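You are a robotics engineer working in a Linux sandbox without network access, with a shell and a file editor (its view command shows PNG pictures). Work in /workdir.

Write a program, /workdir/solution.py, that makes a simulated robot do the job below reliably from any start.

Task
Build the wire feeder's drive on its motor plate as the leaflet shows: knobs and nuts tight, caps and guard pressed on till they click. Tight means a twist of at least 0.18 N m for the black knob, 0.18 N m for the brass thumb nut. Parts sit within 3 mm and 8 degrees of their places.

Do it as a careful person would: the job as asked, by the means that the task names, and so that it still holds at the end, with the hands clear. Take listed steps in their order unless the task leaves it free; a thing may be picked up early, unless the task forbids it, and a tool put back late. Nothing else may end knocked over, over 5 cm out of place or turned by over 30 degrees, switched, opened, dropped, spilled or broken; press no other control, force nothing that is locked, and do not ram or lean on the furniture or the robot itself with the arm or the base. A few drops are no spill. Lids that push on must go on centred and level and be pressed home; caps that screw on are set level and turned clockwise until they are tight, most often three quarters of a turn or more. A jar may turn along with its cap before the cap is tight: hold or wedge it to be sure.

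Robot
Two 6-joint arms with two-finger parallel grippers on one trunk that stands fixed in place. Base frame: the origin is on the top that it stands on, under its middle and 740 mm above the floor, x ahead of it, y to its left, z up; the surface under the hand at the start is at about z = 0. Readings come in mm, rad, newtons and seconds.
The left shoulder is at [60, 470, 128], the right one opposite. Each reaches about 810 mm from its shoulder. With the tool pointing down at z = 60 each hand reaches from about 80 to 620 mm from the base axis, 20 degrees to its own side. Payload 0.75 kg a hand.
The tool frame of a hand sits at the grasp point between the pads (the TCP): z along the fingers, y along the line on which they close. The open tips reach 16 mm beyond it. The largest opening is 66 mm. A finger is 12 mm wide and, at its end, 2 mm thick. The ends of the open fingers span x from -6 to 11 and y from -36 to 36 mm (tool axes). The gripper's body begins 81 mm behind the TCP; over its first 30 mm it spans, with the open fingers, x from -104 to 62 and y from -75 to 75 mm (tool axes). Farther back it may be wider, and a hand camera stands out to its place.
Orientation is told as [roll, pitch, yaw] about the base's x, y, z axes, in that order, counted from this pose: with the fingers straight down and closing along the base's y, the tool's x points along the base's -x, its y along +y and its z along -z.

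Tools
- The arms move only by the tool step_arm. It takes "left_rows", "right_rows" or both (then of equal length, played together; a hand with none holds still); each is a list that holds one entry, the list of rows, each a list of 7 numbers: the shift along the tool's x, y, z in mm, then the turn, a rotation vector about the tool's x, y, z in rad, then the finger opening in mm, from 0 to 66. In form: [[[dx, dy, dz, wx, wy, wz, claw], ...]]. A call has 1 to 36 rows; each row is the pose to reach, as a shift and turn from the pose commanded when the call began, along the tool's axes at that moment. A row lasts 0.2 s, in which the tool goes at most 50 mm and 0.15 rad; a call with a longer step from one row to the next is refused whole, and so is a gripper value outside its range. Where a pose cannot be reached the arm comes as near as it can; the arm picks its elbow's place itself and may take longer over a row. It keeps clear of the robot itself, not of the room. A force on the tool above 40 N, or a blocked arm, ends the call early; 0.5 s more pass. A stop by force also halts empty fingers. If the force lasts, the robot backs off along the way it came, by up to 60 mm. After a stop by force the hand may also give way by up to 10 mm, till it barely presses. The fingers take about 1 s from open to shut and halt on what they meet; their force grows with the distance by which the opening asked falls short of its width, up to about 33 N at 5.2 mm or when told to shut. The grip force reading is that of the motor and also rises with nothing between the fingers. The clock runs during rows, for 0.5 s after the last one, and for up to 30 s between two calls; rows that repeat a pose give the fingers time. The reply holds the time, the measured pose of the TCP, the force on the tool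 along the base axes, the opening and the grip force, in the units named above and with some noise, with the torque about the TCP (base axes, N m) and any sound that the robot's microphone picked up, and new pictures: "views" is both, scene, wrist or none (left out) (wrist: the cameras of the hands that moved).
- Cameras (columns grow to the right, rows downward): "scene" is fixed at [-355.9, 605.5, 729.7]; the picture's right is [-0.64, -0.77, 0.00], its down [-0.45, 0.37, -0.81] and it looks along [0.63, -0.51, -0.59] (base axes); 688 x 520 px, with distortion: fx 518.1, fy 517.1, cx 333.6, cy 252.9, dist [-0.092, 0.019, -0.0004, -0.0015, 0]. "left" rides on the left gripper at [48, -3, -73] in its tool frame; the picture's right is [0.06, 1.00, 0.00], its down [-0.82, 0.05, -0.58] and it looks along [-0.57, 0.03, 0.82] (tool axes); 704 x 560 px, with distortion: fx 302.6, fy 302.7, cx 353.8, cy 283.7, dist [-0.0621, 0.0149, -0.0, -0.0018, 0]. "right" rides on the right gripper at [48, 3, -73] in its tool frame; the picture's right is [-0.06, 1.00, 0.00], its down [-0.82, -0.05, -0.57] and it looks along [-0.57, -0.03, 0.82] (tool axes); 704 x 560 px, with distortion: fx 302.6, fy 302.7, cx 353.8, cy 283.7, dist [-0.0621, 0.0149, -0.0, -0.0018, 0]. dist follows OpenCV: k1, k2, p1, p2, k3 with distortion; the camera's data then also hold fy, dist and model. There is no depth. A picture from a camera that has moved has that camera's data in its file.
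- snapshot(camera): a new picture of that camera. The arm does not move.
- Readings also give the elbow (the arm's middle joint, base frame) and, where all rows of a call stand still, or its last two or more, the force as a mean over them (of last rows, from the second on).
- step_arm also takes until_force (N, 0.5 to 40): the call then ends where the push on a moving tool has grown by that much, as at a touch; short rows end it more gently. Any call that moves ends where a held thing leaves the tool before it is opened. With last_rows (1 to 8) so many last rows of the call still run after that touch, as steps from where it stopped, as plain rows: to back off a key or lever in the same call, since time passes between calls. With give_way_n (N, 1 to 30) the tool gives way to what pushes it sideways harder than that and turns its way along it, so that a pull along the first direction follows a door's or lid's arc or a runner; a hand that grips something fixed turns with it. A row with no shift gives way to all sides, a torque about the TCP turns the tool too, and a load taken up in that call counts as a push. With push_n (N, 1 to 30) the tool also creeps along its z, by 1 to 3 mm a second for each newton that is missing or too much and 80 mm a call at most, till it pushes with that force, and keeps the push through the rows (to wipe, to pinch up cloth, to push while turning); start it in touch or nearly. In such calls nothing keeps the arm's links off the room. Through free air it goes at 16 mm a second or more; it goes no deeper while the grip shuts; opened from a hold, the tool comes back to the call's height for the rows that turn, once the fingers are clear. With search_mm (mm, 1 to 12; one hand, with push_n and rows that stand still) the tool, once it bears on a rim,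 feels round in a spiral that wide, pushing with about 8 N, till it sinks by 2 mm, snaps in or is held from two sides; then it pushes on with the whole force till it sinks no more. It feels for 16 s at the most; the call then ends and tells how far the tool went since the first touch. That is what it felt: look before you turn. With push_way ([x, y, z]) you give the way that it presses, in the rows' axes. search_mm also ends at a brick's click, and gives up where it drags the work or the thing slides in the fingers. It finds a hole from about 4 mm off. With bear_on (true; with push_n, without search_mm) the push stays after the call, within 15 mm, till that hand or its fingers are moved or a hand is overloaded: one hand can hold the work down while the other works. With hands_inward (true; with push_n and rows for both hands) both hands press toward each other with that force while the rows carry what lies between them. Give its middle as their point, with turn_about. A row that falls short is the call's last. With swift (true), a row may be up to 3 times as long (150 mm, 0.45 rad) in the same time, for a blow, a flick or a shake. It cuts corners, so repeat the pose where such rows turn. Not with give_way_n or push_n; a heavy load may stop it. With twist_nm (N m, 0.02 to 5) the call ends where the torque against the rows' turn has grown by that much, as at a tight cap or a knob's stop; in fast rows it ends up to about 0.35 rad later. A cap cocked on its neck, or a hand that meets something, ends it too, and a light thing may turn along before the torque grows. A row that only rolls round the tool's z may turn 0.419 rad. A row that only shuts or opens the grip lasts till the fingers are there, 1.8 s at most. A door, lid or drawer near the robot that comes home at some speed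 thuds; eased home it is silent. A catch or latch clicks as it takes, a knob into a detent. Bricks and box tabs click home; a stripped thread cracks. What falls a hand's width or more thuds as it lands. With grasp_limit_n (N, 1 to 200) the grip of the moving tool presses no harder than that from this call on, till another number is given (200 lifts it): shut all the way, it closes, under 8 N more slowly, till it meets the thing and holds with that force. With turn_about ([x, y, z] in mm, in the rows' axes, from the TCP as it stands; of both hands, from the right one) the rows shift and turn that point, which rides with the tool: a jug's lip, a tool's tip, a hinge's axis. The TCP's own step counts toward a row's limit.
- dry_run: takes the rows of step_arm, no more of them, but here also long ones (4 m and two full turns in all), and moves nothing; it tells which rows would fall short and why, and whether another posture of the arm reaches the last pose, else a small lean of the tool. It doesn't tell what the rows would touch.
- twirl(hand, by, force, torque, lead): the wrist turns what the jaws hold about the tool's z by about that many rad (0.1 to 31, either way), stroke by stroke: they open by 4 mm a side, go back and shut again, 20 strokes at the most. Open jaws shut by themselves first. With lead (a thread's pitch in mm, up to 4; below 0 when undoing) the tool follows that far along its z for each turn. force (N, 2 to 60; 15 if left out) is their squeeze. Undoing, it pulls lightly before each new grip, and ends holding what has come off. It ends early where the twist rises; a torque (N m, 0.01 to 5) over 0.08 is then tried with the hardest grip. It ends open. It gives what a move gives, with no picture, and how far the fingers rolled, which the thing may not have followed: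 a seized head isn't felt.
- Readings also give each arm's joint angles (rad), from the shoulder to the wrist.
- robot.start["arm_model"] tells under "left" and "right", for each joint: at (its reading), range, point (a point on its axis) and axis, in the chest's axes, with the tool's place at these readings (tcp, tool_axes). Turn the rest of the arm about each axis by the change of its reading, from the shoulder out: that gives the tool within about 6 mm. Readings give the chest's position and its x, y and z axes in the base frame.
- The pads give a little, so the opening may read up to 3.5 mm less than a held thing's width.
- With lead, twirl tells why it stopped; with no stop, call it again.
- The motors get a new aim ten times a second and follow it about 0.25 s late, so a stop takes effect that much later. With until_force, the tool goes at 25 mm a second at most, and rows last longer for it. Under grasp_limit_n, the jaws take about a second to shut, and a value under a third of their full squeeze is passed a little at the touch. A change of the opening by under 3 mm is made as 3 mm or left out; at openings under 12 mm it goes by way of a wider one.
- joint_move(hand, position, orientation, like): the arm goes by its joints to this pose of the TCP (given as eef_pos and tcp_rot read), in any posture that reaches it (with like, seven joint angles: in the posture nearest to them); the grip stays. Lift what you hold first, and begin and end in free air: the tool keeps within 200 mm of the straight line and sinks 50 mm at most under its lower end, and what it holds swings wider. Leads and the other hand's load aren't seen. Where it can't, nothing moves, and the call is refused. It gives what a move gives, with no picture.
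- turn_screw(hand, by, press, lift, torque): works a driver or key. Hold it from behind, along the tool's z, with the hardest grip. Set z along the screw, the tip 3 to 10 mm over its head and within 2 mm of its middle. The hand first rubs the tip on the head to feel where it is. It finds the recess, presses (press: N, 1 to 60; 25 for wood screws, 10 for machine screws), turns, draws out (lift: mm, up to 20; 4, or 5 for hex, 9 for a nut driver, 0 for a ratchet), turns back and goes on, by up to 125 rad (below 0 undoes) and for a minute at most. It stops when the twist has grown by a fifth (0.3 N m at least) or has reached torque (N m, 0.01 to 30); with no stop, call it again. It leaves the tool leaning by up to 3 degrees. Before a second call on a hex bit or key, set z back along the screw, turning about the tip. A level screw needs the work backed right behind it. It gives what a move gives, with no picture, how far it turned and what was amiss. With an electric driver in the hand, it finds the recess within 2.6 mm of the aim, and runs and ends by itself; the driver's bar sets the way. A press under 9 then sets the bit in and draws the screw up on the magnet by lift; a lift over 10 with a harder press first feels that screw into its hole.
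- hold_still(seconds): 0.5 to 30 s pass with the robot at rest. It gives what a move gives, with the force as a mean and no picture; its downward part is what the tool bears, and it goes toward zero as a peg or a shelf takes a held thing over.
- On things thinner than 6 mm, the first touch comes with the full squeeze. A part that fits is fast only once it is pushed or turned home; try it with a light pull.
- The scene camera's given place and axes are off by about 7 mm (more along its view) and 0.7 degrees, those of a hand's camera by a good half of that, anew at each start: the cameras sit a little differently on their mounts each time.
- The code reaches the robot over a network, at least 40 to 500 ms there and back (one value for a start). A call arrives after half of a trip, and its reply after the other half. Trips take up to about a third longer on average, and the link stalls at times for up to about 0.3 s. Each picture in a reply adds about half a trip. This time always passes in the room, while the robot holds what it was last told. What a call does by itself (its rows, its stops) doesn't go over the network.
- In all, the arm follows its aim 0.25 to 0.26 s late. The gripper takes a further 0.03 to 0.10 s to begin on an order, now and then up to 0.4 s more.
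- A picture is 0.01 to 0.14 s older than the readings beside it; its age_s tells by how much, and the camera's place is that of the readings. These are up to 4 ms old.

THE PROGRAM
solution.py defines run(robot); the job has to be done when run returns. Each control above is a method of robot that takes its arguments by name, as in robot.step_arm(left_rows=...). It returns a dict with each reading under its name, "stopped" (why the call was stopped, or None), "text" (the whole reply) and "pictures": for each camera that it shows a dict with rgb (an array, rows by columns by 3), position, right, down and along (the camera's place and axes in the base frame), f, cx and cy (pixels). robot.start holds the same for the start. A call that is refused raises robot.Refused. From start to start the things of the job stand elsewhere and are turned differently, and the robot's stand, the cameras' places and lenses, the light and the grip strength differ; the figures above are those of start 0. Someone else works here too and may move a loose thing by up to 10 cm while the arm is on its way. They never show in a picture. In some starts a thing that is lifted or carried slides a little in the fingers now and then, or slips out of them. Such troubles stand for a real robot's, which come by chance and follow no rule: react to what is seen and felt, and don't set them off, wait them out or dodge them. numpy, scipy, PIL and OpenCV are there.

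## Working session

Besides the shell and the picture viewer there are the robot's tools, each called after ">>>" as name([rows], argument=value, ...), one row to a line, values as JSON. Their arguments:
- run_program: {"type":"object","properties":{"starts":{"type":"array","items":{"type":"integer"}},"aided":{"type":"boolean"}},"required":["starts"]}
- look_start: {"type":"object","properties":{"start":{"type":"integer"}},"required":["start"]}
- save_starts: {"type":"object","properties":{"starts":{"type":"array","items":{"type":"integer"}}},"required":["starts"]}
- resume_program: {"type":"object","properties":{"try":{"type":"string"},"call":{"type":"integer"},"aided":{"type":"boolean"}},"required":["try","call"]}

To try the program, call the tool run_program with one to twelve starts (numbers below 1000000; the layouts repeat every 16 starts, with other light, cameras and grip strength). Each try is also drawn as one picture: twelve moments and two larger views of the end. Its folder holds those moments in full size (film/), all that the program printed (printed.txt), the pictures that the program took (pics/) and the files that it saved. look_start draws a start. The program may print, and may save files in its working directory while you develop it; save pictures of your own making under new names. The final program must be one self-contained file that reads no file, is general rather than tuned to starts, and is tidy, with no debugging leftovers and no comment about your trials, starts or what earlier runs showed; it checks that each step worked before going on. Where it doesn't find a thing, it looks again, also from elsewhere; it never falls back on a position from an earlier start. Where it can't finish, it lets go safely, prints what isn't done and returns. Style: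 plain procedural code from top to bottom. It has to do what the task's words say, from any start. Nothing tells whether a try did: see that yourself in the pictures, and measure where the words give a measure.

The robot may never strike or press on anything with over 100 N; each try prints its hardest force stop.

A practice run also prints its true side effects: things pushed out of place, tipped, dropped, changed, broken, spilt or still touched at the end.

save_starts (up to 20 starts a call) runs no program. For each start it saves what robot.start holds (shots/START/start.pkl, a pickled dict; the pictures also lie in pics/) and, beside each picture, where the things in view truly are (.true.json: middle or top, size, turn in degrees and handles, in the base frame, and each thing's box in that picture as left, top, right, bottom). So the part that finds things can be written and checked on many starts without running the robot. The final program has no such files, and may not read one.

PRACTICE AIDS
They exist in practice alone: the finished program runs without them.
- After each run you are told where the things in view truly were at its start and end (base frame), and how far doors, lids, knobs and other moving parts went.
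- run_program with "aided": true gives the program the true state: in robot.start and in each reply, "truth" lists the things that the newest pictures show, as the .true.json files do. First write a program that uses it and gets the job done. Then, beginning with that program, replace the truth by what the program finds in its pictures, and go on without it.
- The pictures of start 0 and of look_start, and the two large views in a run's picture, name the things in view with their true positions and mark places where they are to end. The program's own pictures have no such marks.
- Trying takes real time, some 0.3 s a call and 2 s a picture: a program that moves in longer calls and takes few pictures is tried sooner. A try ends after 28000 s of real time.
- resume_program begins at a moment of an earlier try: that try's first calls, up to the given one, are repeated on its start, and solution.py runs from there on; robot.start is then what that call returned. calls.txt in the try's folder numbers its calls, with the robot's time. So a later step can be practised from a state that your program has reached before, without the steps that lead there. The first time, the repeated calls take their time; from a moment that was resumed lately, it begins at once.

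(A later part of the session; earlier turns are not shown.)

View /workdir/pics/scenes0.png

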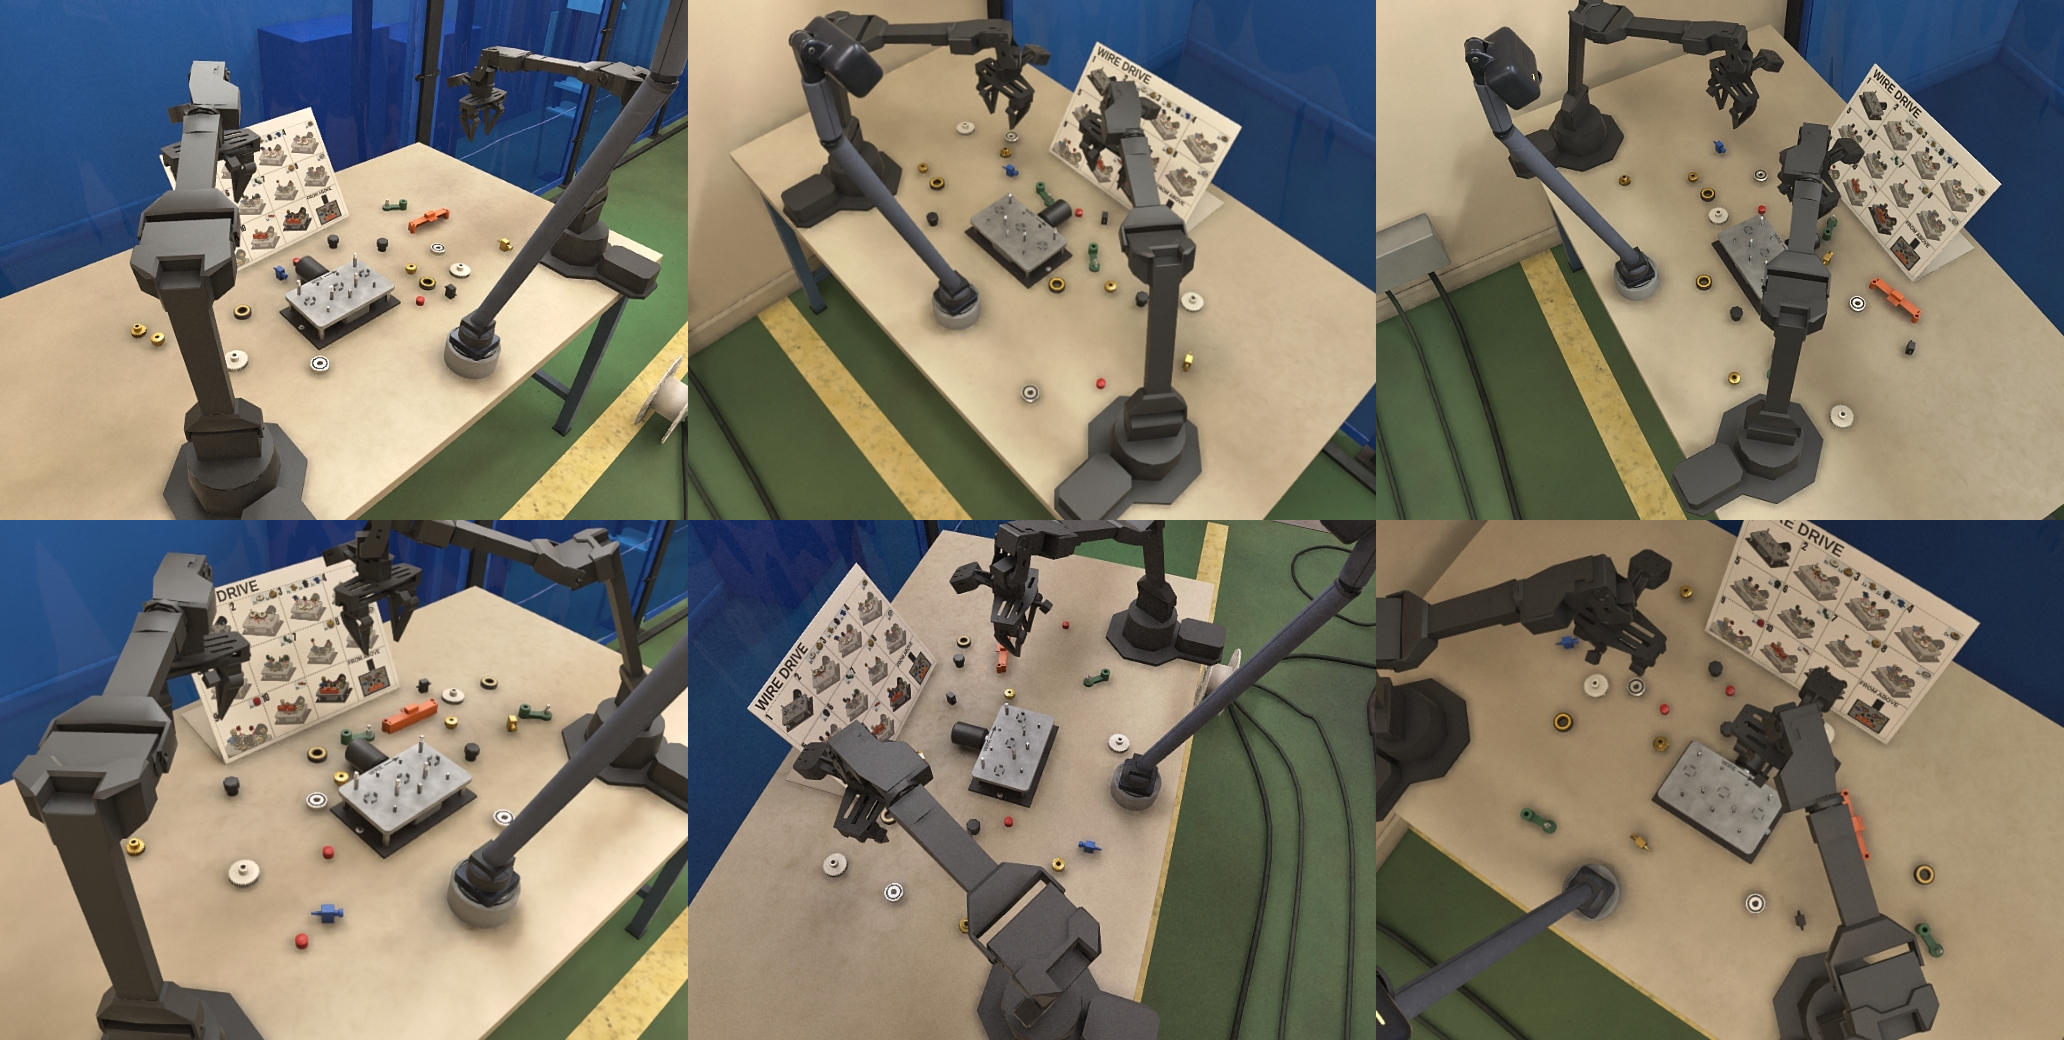

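View /workdir/pics/scenes1.png

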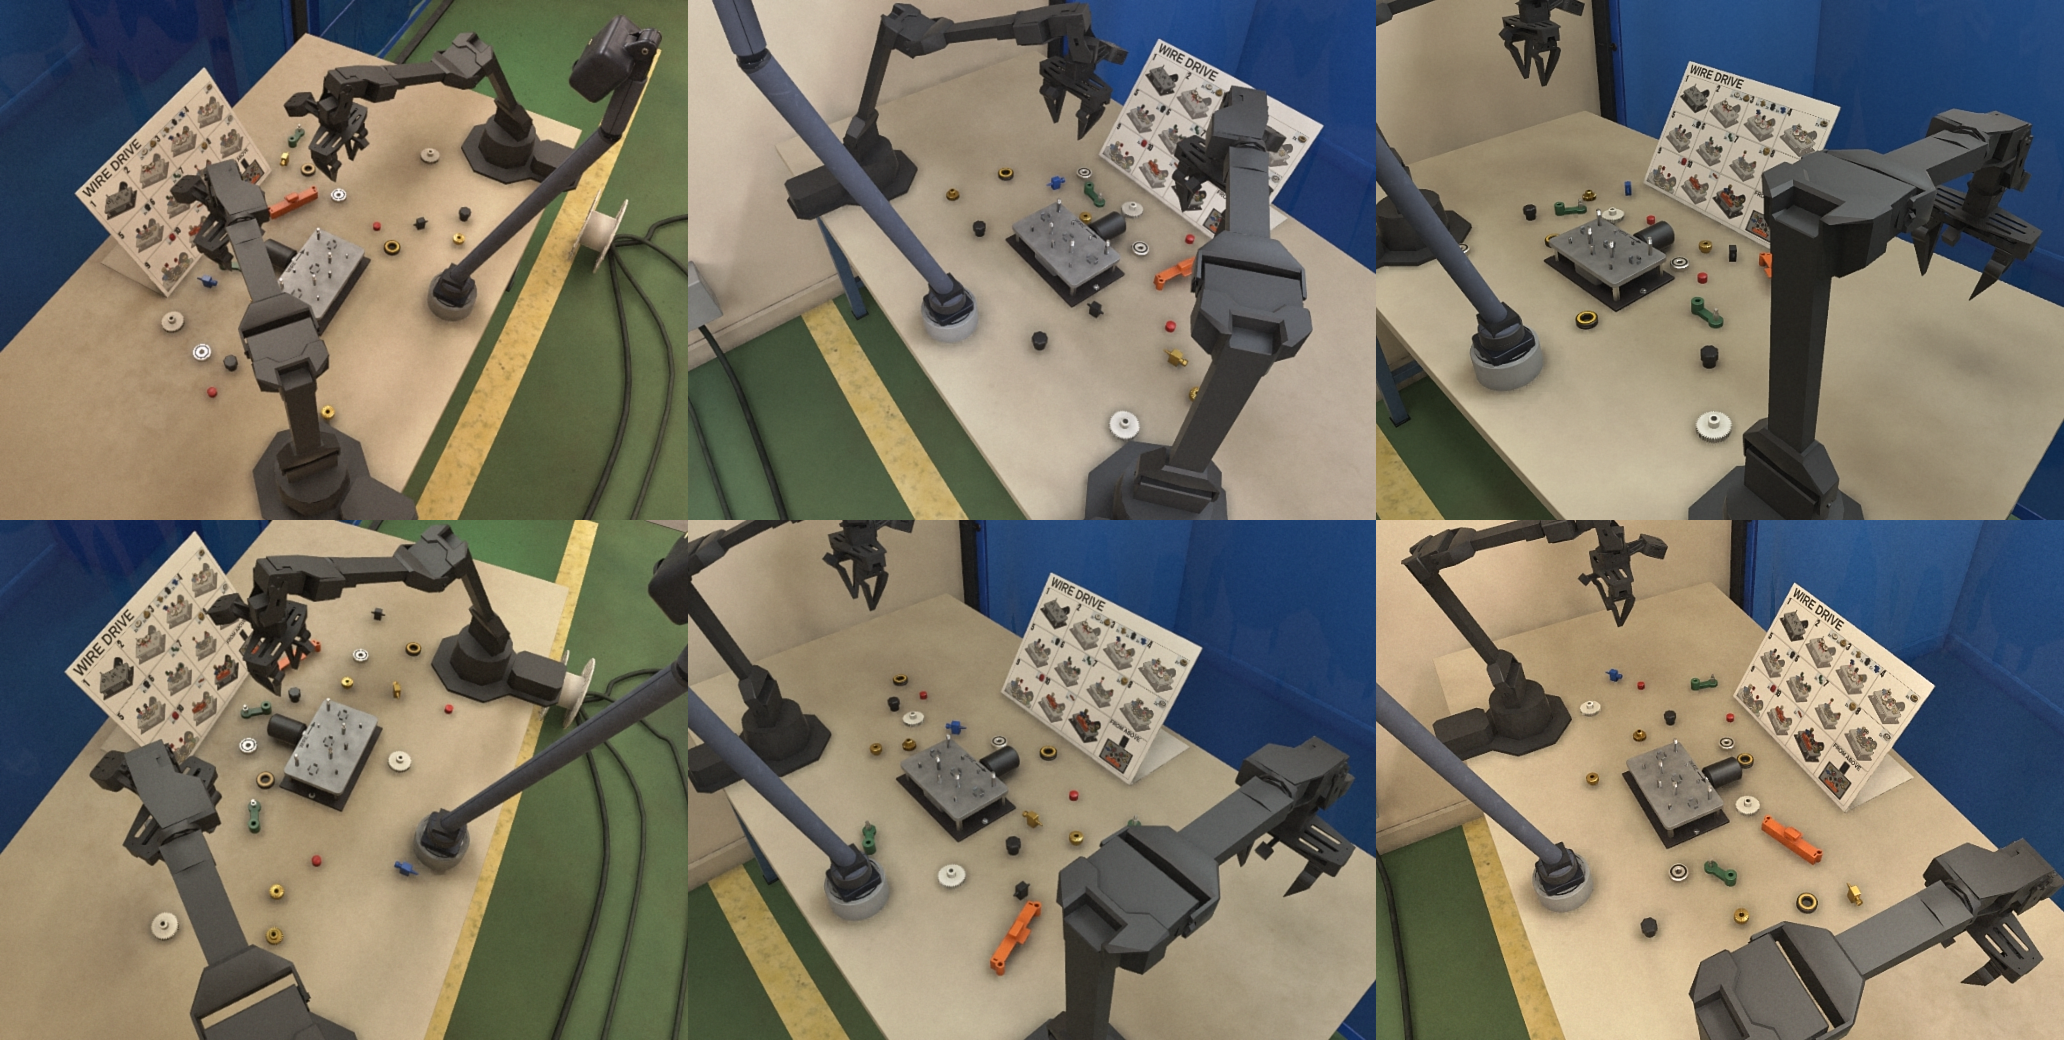

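View /workdir/pics/scenes2.png

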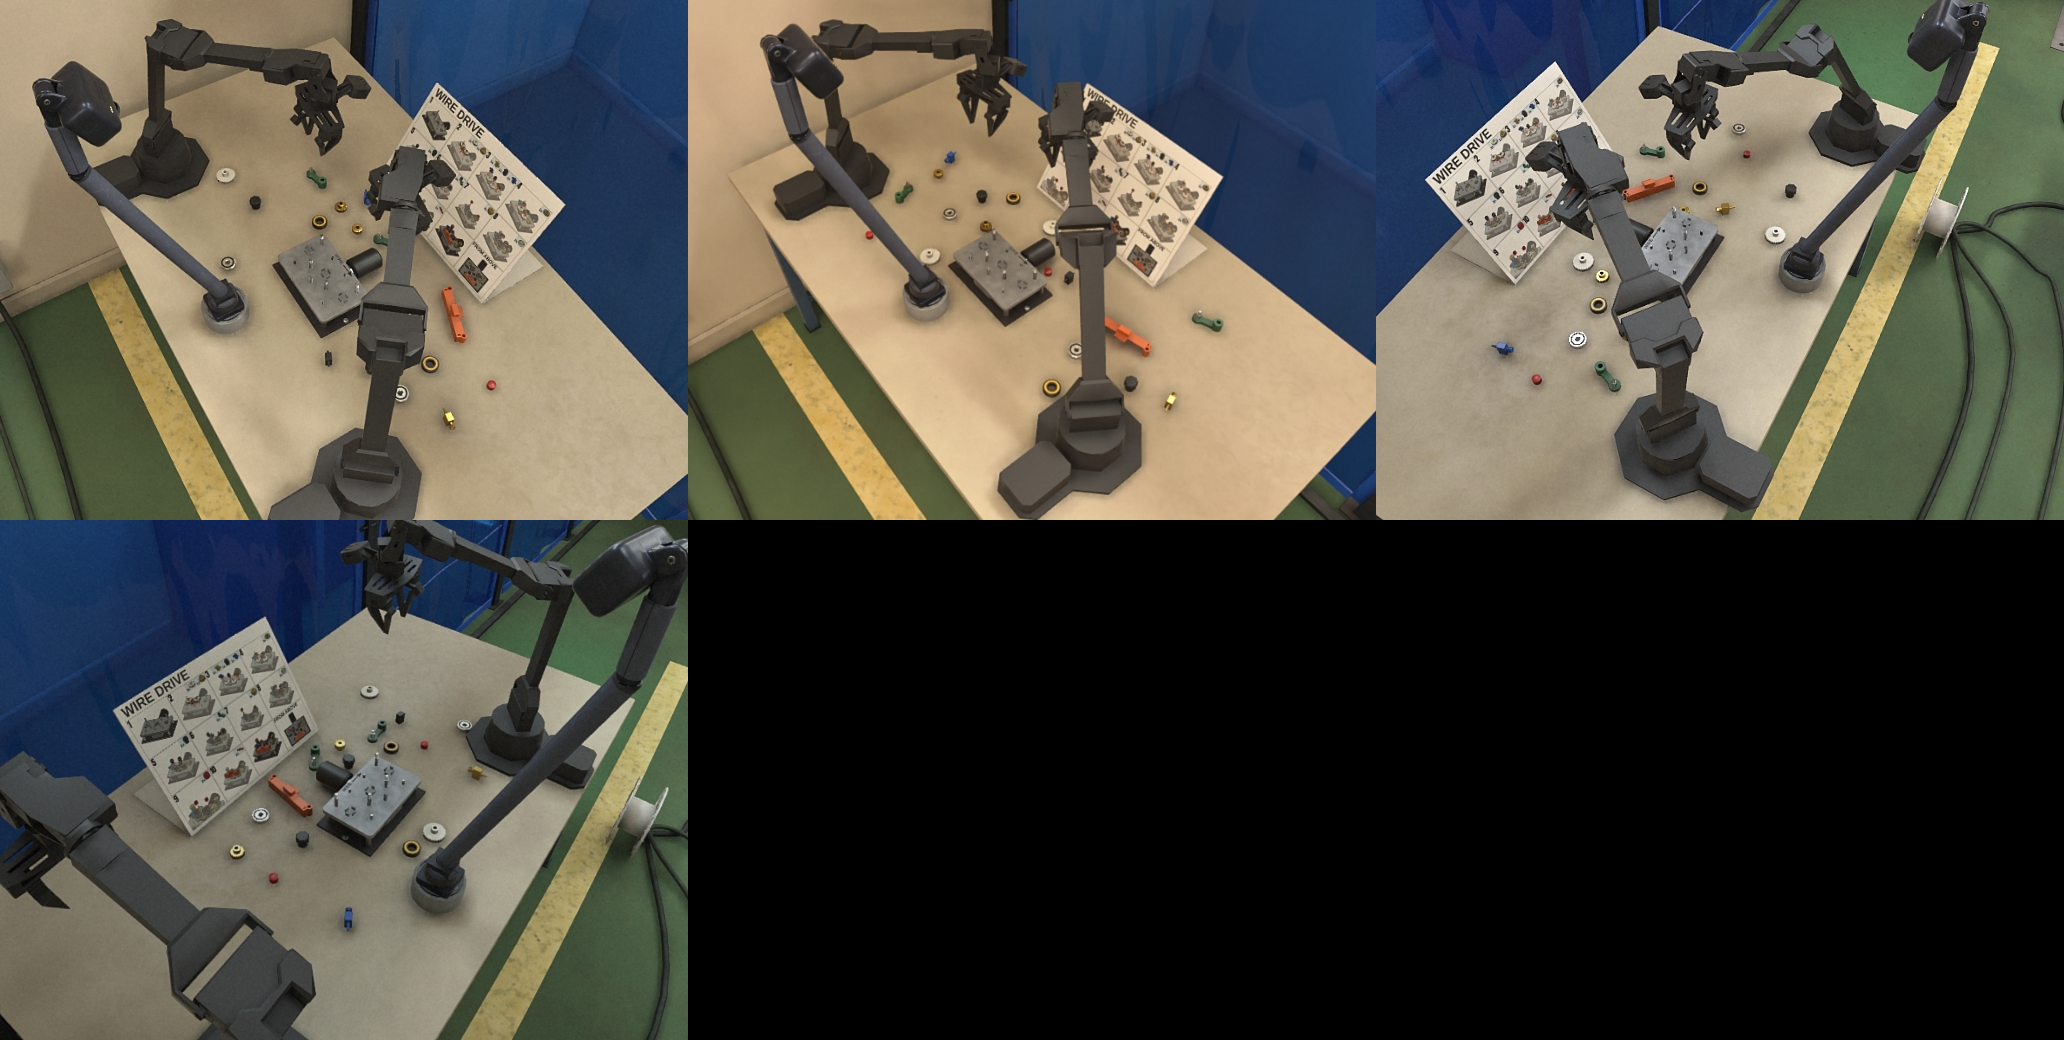

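```bash
mkdir -p /workdir/dev; cd /workdir; cat > dev/lib0.py <<'EOF'
import numpy as np, cv2, pickle, time
from scipy.spatial.transform import Rotation as Rot
R0 = np.diag([-1.0, 1.0, -1.0])
def rpy(r):
    return Rot.from_euler('xyz', r).as_matrix() @ R0
def to_rpy(R):
    return Rot.from_matrix(R @ R0.T).as_euler('xyz')
class S: pass
def init(robot):
    S.robot = robot; S.last = robot.start
    S.cmd = {h: [np.array(robot.start[h+'_eef_pos'], float), rpy(robot.start[h+'_tcp_rot']), robot.start[h+'_width']] for h in ('left','right')}
    S.log = []
def meas(h, r=None):
    r = r or S.last
    return np.array(r[h+'_eef_pos'], float), rpy(r[h+'_tcp_rot'])
def rows_to(h, p, R, claw, step=40, astep=0.13, hold=0):
    p0, Rc, c0 = S.cmd[h]
    d = Rc.T @ (np.array(p, float) - p0); w = Rot.from_matrix(Rc.T @ R).as_rotvec()
    n = max(1, int(np.ceil(max(np.linalg.norm(d)/step, np.linalg.norm(w)/astep))))
    rows = [[*(d*k/n), *(w*k/n), claw] for k in range(1, n+1)]
    rows += [rows[-1]]*hold
    return [[float(v) for v in r] for r in rows]
def move(h, p=None, R=None, claw=None, views='none', step=40, hold=0, **kw):
    p = S.cmd[h][0] if p is None else np.array(p, float)
    R = S.cmd[h][1] if R is None else R
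    claw = S.cmd[h][2] if claw is None else claw
    rows = rows_to(h, p, R, claw, step, hold=hold)
    if views != 'none': kw['views'] = views
    r = S.robot.step_arm(**{h+'_rows': [rows]}, **kw)
    S.cmd[h] = [p, R, claw]; S.last = r
    if r['stopped']: print('STOPPED', r['stopped'])
    return r
def snap(h, tag=None):
    r = S.robot.snapshot(camera=h)
    S.log.append(dict(tag=tag, hand=h, reply=r, last={k:v for k,v in S.last.items() if k!='pictures'}, cmd=[np.array(x) for x in S.cmd.get(h,[])]))
    return r
def dump(name='log.pkl'):
    pickle.dump(S.log, open(name,'wb'))
EOF
cat dev/lib0.py > solution.py; cat >> solution.py <<'EOF'
def run(robot):
    init(robot)
    print(robot.start.keys())
    print(robot.start.get('truth'))
    print([m for m in dir(robot) if not m.startswith('_')])
    r = move('left', [300, 400, 300], rpy([0,0,0]))
    print(r['text']); print(r.keys())
    # leaflet
    for y in (-60, 30, 110):
        for (x,z,pit) in ((440, 240, -0.35),(440,150,-0.35)):
            r = move('right', [x, y, z], rpy([0,pit,0]))
            print(r['right_eef_pos'], r['right_tcp_rot'], r['right_contact_force'])
            r = snap('right')
    print(r['text']); print(r.keys()); print(r.get('truth'))
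    for p in ([300,40,250],[300,40,190],[300,40,140],[260,40,140],[340,40,140]):
        r = move('right', p, rpy([0,0.3,0]))
        print(r['right_eef_pos'], r['right_tcp_rot'], r['right_contact_force'])
        r = snap('right')
    print(r.get('truth'))
    dump()
EOF
```

```text
(no output)
```

>>> run_program(starts=[1], aided=true)

```text
start 1: the program ran to its end; ended at 16 s after 23 calls; force stops 0; side effects: wd arm0 is still touched; picture: runs/003_start1/film.png
truly, at the start (base frame, mm): brass pinion middle [395.0, 297.0, 10.0], turned -177.0 degrees; blue inlet guide middle [354.0, 233.0, 14.0], turned 104.0 degrees; black middle guide middle [412.0, -36.0, 14.0], turned -141.0 degrees; brass outlet guide middle [256.0, -411.0, 14.0], turned 27.0 degrees; white gear middle [379.0, 441.0, 11.0], turned 53.0 degrees; yellow drive roll middle [195.0, 325.0, 6.0], turned -139.0 degrees; green pressure arm middle [310.0, -100.0, 16.0], turned -132.0 degrees; silver pressure roll middle [446.0, 331.0, 6.0], turned 84.0 degrees; white gear middle [381.0, -324.0, 11.0], turned 62.0 degrees; yellow drive roll middle [198.0, -97.0, 6.0], turned -149.0 degrees; green pressure arm middle [364.0, 116.0, 16.0], turned -105.0 degrees; silver pressure roll middle [-20.0, -249.0, 6.0], turned -6.0 degrees; black knob middle [111.0, 231.0, 14.0], turned 25.0 degrees; red cap middle [385.0, 21.0, 7.0], turned -172.0 degrees; brass thumb nut middle [200.0, 390.0, 9.0], turned 8.0 degrees; black knob middle [301.0, -249.0, 14.0], turned -159.0 degrees
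truly, at the end (base frame, mm): brass pinion middle [395.0, 297.0, 10.0], turned -177.0 degrees; blue inlet guide middle [354.0, 233.0, 14.0], turned 104.0 degrees; black middle guide middle [402.0, -40.0, 14.0], turned -124.0 degrees; brass outlet guide middle [256.0, -411.0, 14.0], turned 27.0 degrees; white gear middle [379.0, 441.0, 11.0], turned 53.0 degrees; yellow drive roll middle [195.0, 325.0, 6.0], turned -139.0 degrees; green pressure arm middle [330.0, -101.0, 16.0], turned -145.0 degrees; silver pressure roll middle [446.0, 331.0, 6.0], turned 84.0 degrees; white gear middle [381.0, -324.0, 11.0], turned 62.0 degrees; yellow drive roll middle [198.0, -97.0, 6.0], turned -149.0 degrees; green pressure arm middle [364.0, 116.0, 16.0], turned -105.0 degrees; silver pressure roll middle [-20.0, -249.0, 6.0], turned -6.0 degrees; black knob middle [111.0, 231.0, 14.0], turned 25.0 degrees; red cap middle [385.0, 21.0, 7.0], turned -172.0 degrees; brass thumb nut middle [200.0, 390.0, 9.0], turned 8.0 degrees; black knob middle [301.0, -249.0, 14.0], turned -159.0 degrees
, 0.2]
[298.6, -57.8, 87.6] [0.007, 0.293, 0.002] [0.8, -0.3, 0.7]
[298.4, -58.7, 38.4] [0.007, 0.293, 0.005] [0.3, 0.2, 1.5]
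[289.0, -68.2, 26.3] [-0.003, 0.281, -0.101] [15.5, 9.6, -1.9]
[339.2, -60.0, 35.7] [0.007, 0.3, -0.005] [-2.1, -2.5, 2.3]
[{'name': 'brass pinion', 'centre': [395.0, 297.0, 10.0], 'size': [27.0, 27.0, 20.0], 'yaw': -177.0, 'tilt': 0, 'foot_top_z': [0.0, 20.0]}, {'name': 'blue inlet guide', 'centre': [354.0, 233.0, 14.0], 'size': [46.0, 14.0, 28.0], 'yaw': 104.0, 'tilt': 0, 'foot_top_z': [0.0, 28.0]}, {'name': 'black middle guide', 'centre': [402.0, -40.0, 14.0], 'size': [36.0, 14.0, 28.0], 'yaw': -124.0, 'tilt': 0, 'foot_top_z': [0.0, 28.0]}, {'name': 'brass outlet guide', 'centre': [256.0, -411.0, 14.0], 'size': [46.0, 14.0, 28.0], 'yaw': 27.0, 'tilt': 0, 'foot_top_z': [0.0, 28.0]}, {'name': 'white gear', 'centre': [379.0, 441.0, 11.0], 'size': [45.0, 45.0, 22.0], 'yaw': 53.0, 'tilt': 0, 'foot_top_z': [0.0, 22.0]}, {'name': 'yellow drive roll', 'centre': [195.0, 325.0, 6.0], 'size': [37.0, 37.0, 12.0], 'yaw': -139.0, 'tilt': 0, 'foot_top_z': [0.0, 12.0]}, {'name': 'green pressure arm', 'centre': [330.0, -101.0, 16.0], 'size': [68.0, 24.0, 31.0], 'yaw': -145.0, 'tilt': 0, 'foot_top_z': [0.0, 31.0]}, {'name': 'silver pressure roll', 'centre': [446.0, 331.0, 6.0], 'size': [37.0, 37.0, 12.0], 'yaw': 84.0, 'tilt': 0, 'foot_top_z': [0.0, 12.0]}, {'name': 'white gear', 'centre': [381.0, -324.0, 11.0], 'size': [45.0, 45.0, 22.0], 'yaw': 62.0, 'tilt': 0, 'foot_top_z': [0.0, 22.0]}, {'name': 'yellow drive roll', 'centre': [198.0, -97.0, 6.0], 'size': [37.0, 37.0, 12.0], 'yaw': -149.0, 'tilt': 0, 'foot_top_z': [0.0, 12.0]}, {'name': 'green pressure arm', 'centre': [364.0, 116.0, 16.0], 'size': [68.0, 24.0, 31.0], 'yaw': -105.0, 'tilt': 0, 'foot_top_z': [0.0, 31.0]}, {'name': 'silver pressure roll', 'centre': [-20.0, -249.0, 6.0], 'size': [37.0, 37.0, 12.0], 'yaw': -6.0, 'tilt': 0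, 'foot_top_z': [0.0, 12.0]}, {'name': 'black knob', 'centre': [111.0, 231.0, 14.0], 'size': [28.0, 28.0, 28.0], 'yaw': 25.0, 'tilt': 0, 'foot_top_z': [0.0, 28.0]}, {'name': 'red cap', 'centre': [385.0, 21.0, 7.0], 'size': [18.0, 18.0, 14.0], 'yaw': -172.0, 'tilt': 0, 'foot_top_z': [0.0, 14.0]}, {'name': 'brass thumb nut', 'centre': [200.0, 390.0, 9.0], 'size': [26.0, 26.0, 18.0], 'yaw': 8.0, 'tilt': 0, 'foot_top_z': [0.0, 18.0]}, {'name': 'black knob', 'centre': [301.0, -249.0, 14.0], 'size': [28.0, 28.0, 28.0], 'yaw': -159.0, 'tilt': 0, 'foot_top_z': [0.0, 28.0]}]
```

```bash
cd /workdir/runs/003_start1; ls . pics; cut -c1-400 printed.txt; cat calls.txt
```

```text
.:
calls.txt
film
film.png
log.pkl
pics
printed.txt
solution.py

pics:
000_left.json
000_left.png
000_right.json
000_right.png
000_scene.json
000_scene.png
003_right.json
003_right.png
005_right.json
005_right.png
008_right.json
008_right.png
010_right.json
010_right.png
012_right.json
012_right.png
014_right.json
014_right.png
017_right.json
017_right.png
019_right.json
019_right.png
021_right.json
021_right.png
023_right.json
023_right.png
025_right.json
025_right.png
dict_keys(['stopped', 'text', 't', 'left_eef_pos', 'left_tcp_rot', 'left_contact_force', 'left_moment', 'left_width', 'left_grip_force', 'left_joint angles', 'left_elbow', 'right_eef_pos', 'right_tcp_rot', 'right_contact_force', 'right_moment', 'right_width', 'right_grip_force', 'right_joint angles', 'right_elbow', 'chest position', 'chest axes', 'truth', 'pictures', 'arm_model'])
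[{'name': 'brass pinion', 'centre': [395.0, 297.0, 10.0], 'size': [27.0, 27.0, 20.0], 'yaw': -177.0, 'tilt': 0, 'foot_top_z': [0.0, 20.0]}, {'name': 'blue inlet guide', 'centre': [354.0, 233.0, 14.0], 'size': [46.0, 14.0, 28.0], 'yaw': 104.0, 'tilt': 0, 'foot_top_z': [0.0, 28.0]}, {'name': 'black middle guide', 'centre': [412.0, -36.0, 14.0], 'size': [36.0, 14.0, 28.0], 'yaw': -141.0, 'tilt': 0, '
['Refused', 'start']
t: 1.8
left_eef_pos: [303.0, 399.9, 298.3]
left_tcp_rot: [-0.005, -0.002, -0.002]
left_contact_force: [1.5, 0.0, 1.7]
left_moment: [0.0, -0.08, 0.0]
left_width: 66.0
left_grip_force: 0.0
left_joint angles: [0.278, -0.326, 0.0, 1.674, 0.005, 1.792, 0.276]
left_elbow: [21.1, 481.0, 431.0]
right_eef_pos: [340.2, -92.7, 247.1]
right_tcp_rot: [-0.014, 0.01, 0.004]
right_contact_force: [-1.1, -1.5, -1.6]
right_moment: [0.05, -0.03, -0.01]
right_width: 66.0
right_grip_force: 0.0
right_joint angles: [0.932, 0.443, 0.0, 0.88, 0.0, 1.836, 0.927]
right_elbow: [168.8, -323.0, 373.1]
left joints allow a turn about the tool's z of: [3.316, -2.793]
chest position: [0.1, 0.1, 128.0]
chest axes: [[1.0, 0.0, 0.0], [0.0, 1.0, 0.0], [0.0, 0.0, 1.0]]
dict_keys(['stopped', 'text', 't', 'left_eef_pos', 'left_tcp_rot', 'left_contact_force', 'left_moment', 'left_width', 'left_grip_force', 'left_joint angles', 'left_elbow', 'right_eef_pos', 'right_tcp_rot', 'right_contact_force', 'right_moment', 'right_width', 'right_grip_force', 'right_joint angles', 'right_elbow', "left joints allow a turn about the tool's z of", 'chest position', 'chest axes', '
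[438.2, -60.3, 242.7] [-0.002, -0.342, 0.0] [-3.3, -3.9, -1.8]
[439.2, -57.7, 140.2] [-0.016, -0.33, 0.007] [2.7, 3.8, 1.4]
[439.2, -16.0, 190.8] [0.002, -0.34, -0.004] [-1.5, -1.5, -0.5]
[438.1, -17.4, 96.6] [-0.009, -0.335, 0.003] [0.8, 1.2, 0.4]
[440.4, 12.9, 138.5] [0.014, -0.354, -0.007] [0.3, -1.6, 1.1]
[438.5, 11.3, 43.5] [-0.004, -0.342, 0.0] [1.8, 2.1, 0.5]
taken
dict_keys(['stopped', 'text', 'taken', 'truth', 'pictures'])
[{'name': 'brass pinion', 'centre': [395.0, 297.0, 10.0], 'size': [27.0, 27.0, 20.0], 'yaw': -177.0, 'tilt': 0, 'foot_top_z': [0.0, 20.0]}, {'name': 'blue inlet guide', 'centre': [354.0, 233.0, 14.0], 'size': [46.0, 14.0, 28.0], 'yaw': 104.0, 'tilt': 0, 'foot_top_z': [0.0, 28.0]}, {'name': 'black middle guide', 'centre': [412.0, -36.0, 14.0], 'size': [36.0, 14.0, 28.0], 'yaw': -141.0, 'tilt': 0, '
[299.8, -57.9, 135.0] [-0.01, 0.3, -0.002] [3.1, 3.9, 0.2]
[298.6, -57.8, 87.6] [0.007, 0.293, 0.002] [0.8, -0.3, 0.7]
[298.4, -58.7, 38.4] [0.007, 0.293, 0.005] [0.3, 0.2, 1.5]
[289.0, -68.2, 26.3] [-0.003, 0.281, -0.101] [15.5, 9.6, -1.9]
[339.2, -60.0, 35.7] [0.007, 0.3, -0.005] [-2.1, -2.5, 2.3]
[{'name': 'brass pinion', 'centre': [395.0, 297.0, 10.0], 'size': [27.0, 27.0, 20.0], 'yaw': -177.0, 'tilt': 0, 'foot_top_z': [0.0, 20.0]}, {'name': 'blue inlet guide', 'centre': [354.0, 233.0, 14.0], 'size': [46.0, 14.0, 28.0], 'yaw': 104.0, 'tilt': 0, 'foot_top_z': [0.0, 28.0]}, {'name': 'black middle guide', 'centre': [402.0, -40.0, 14.0], 'size': [36.0, 14.0, 28.0], 'yaw': -124.0, 'tilt': 0, '
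1 1.8 s step_arm
2 3.2 s step_arm
3 3.3 s snapshot
4 4.6 s step_arm
5 4.7 s snapshot
6 5.8 s step_arm
7 5.9 s snapshot
8 7.2 s step_arm
9 7.3 s snapshot
10 8.6 s step_arm
11 8.7 s snapshot
12 10.0 s step_arm
13 10.1 s snapshot
14 11.8 s step_arm
15 11.9 s snapshot
16 12.9 s step_arm
17 13.0 s snapshot
18 14.1 s step_arm
19 14.2 s snapshot
20 15.1 s step_arm
21 15.2 s snapshot
22 16.2 s step_arm
23 16.3 s snapshot
```

View /workdir/runs/003_start1/film.png

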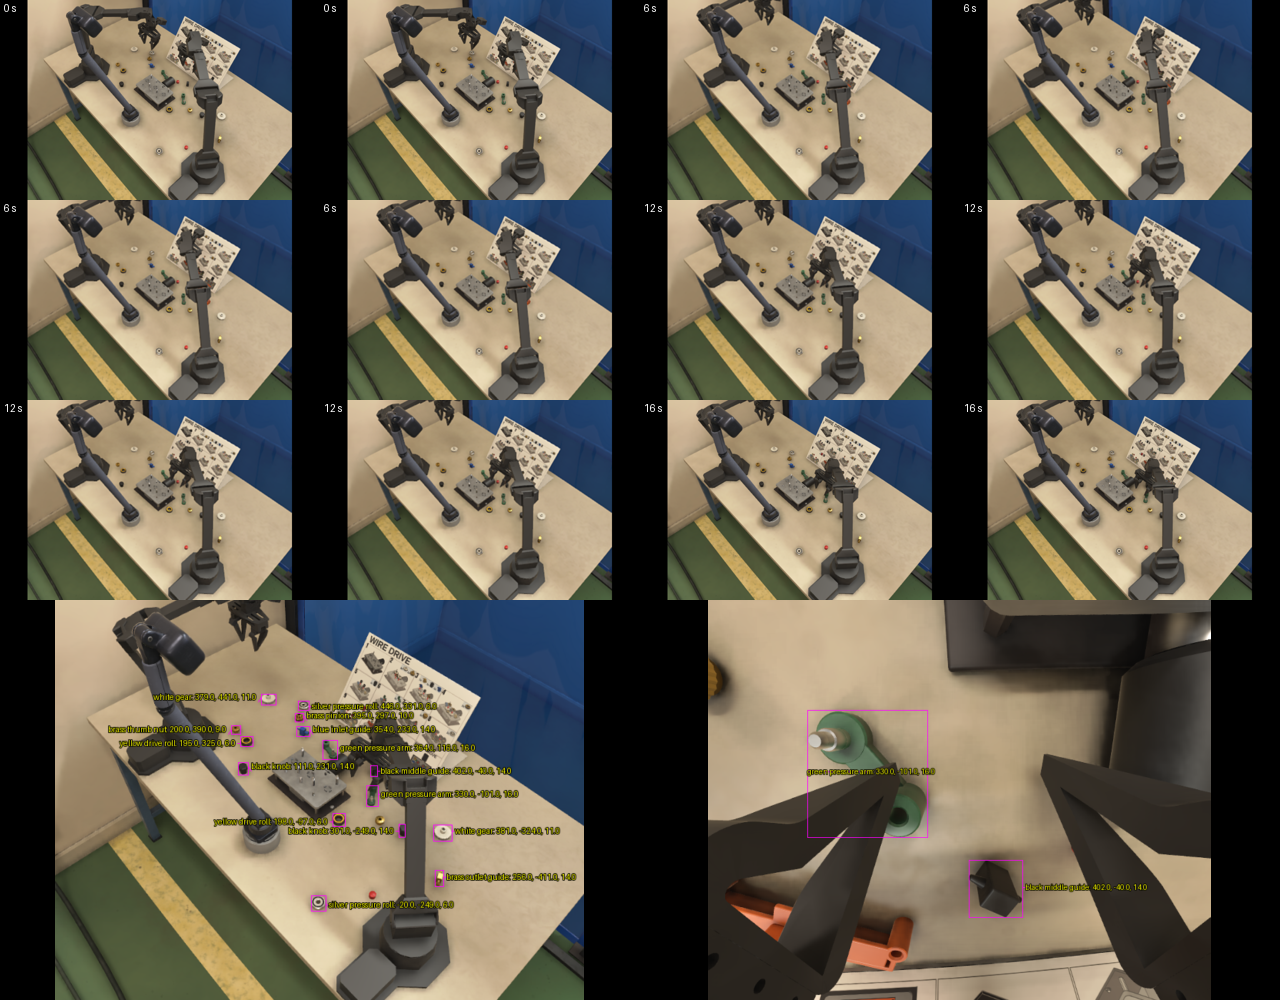

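```bash
cd /workdir/runs/003_start1; python3 -c "
from PIL import Image
im=Image.new('RGB',(704*3,560*2))
for i,n in enumerate(['003','005','008','010','012','014']):
    im.paste(Image.open(f'pics/{n}_right.png').rotate(180),((i//2)*704,(i%2)*560))
im.save('/workdir/pics/leaf.png')
"
```

```text
(no output)
```

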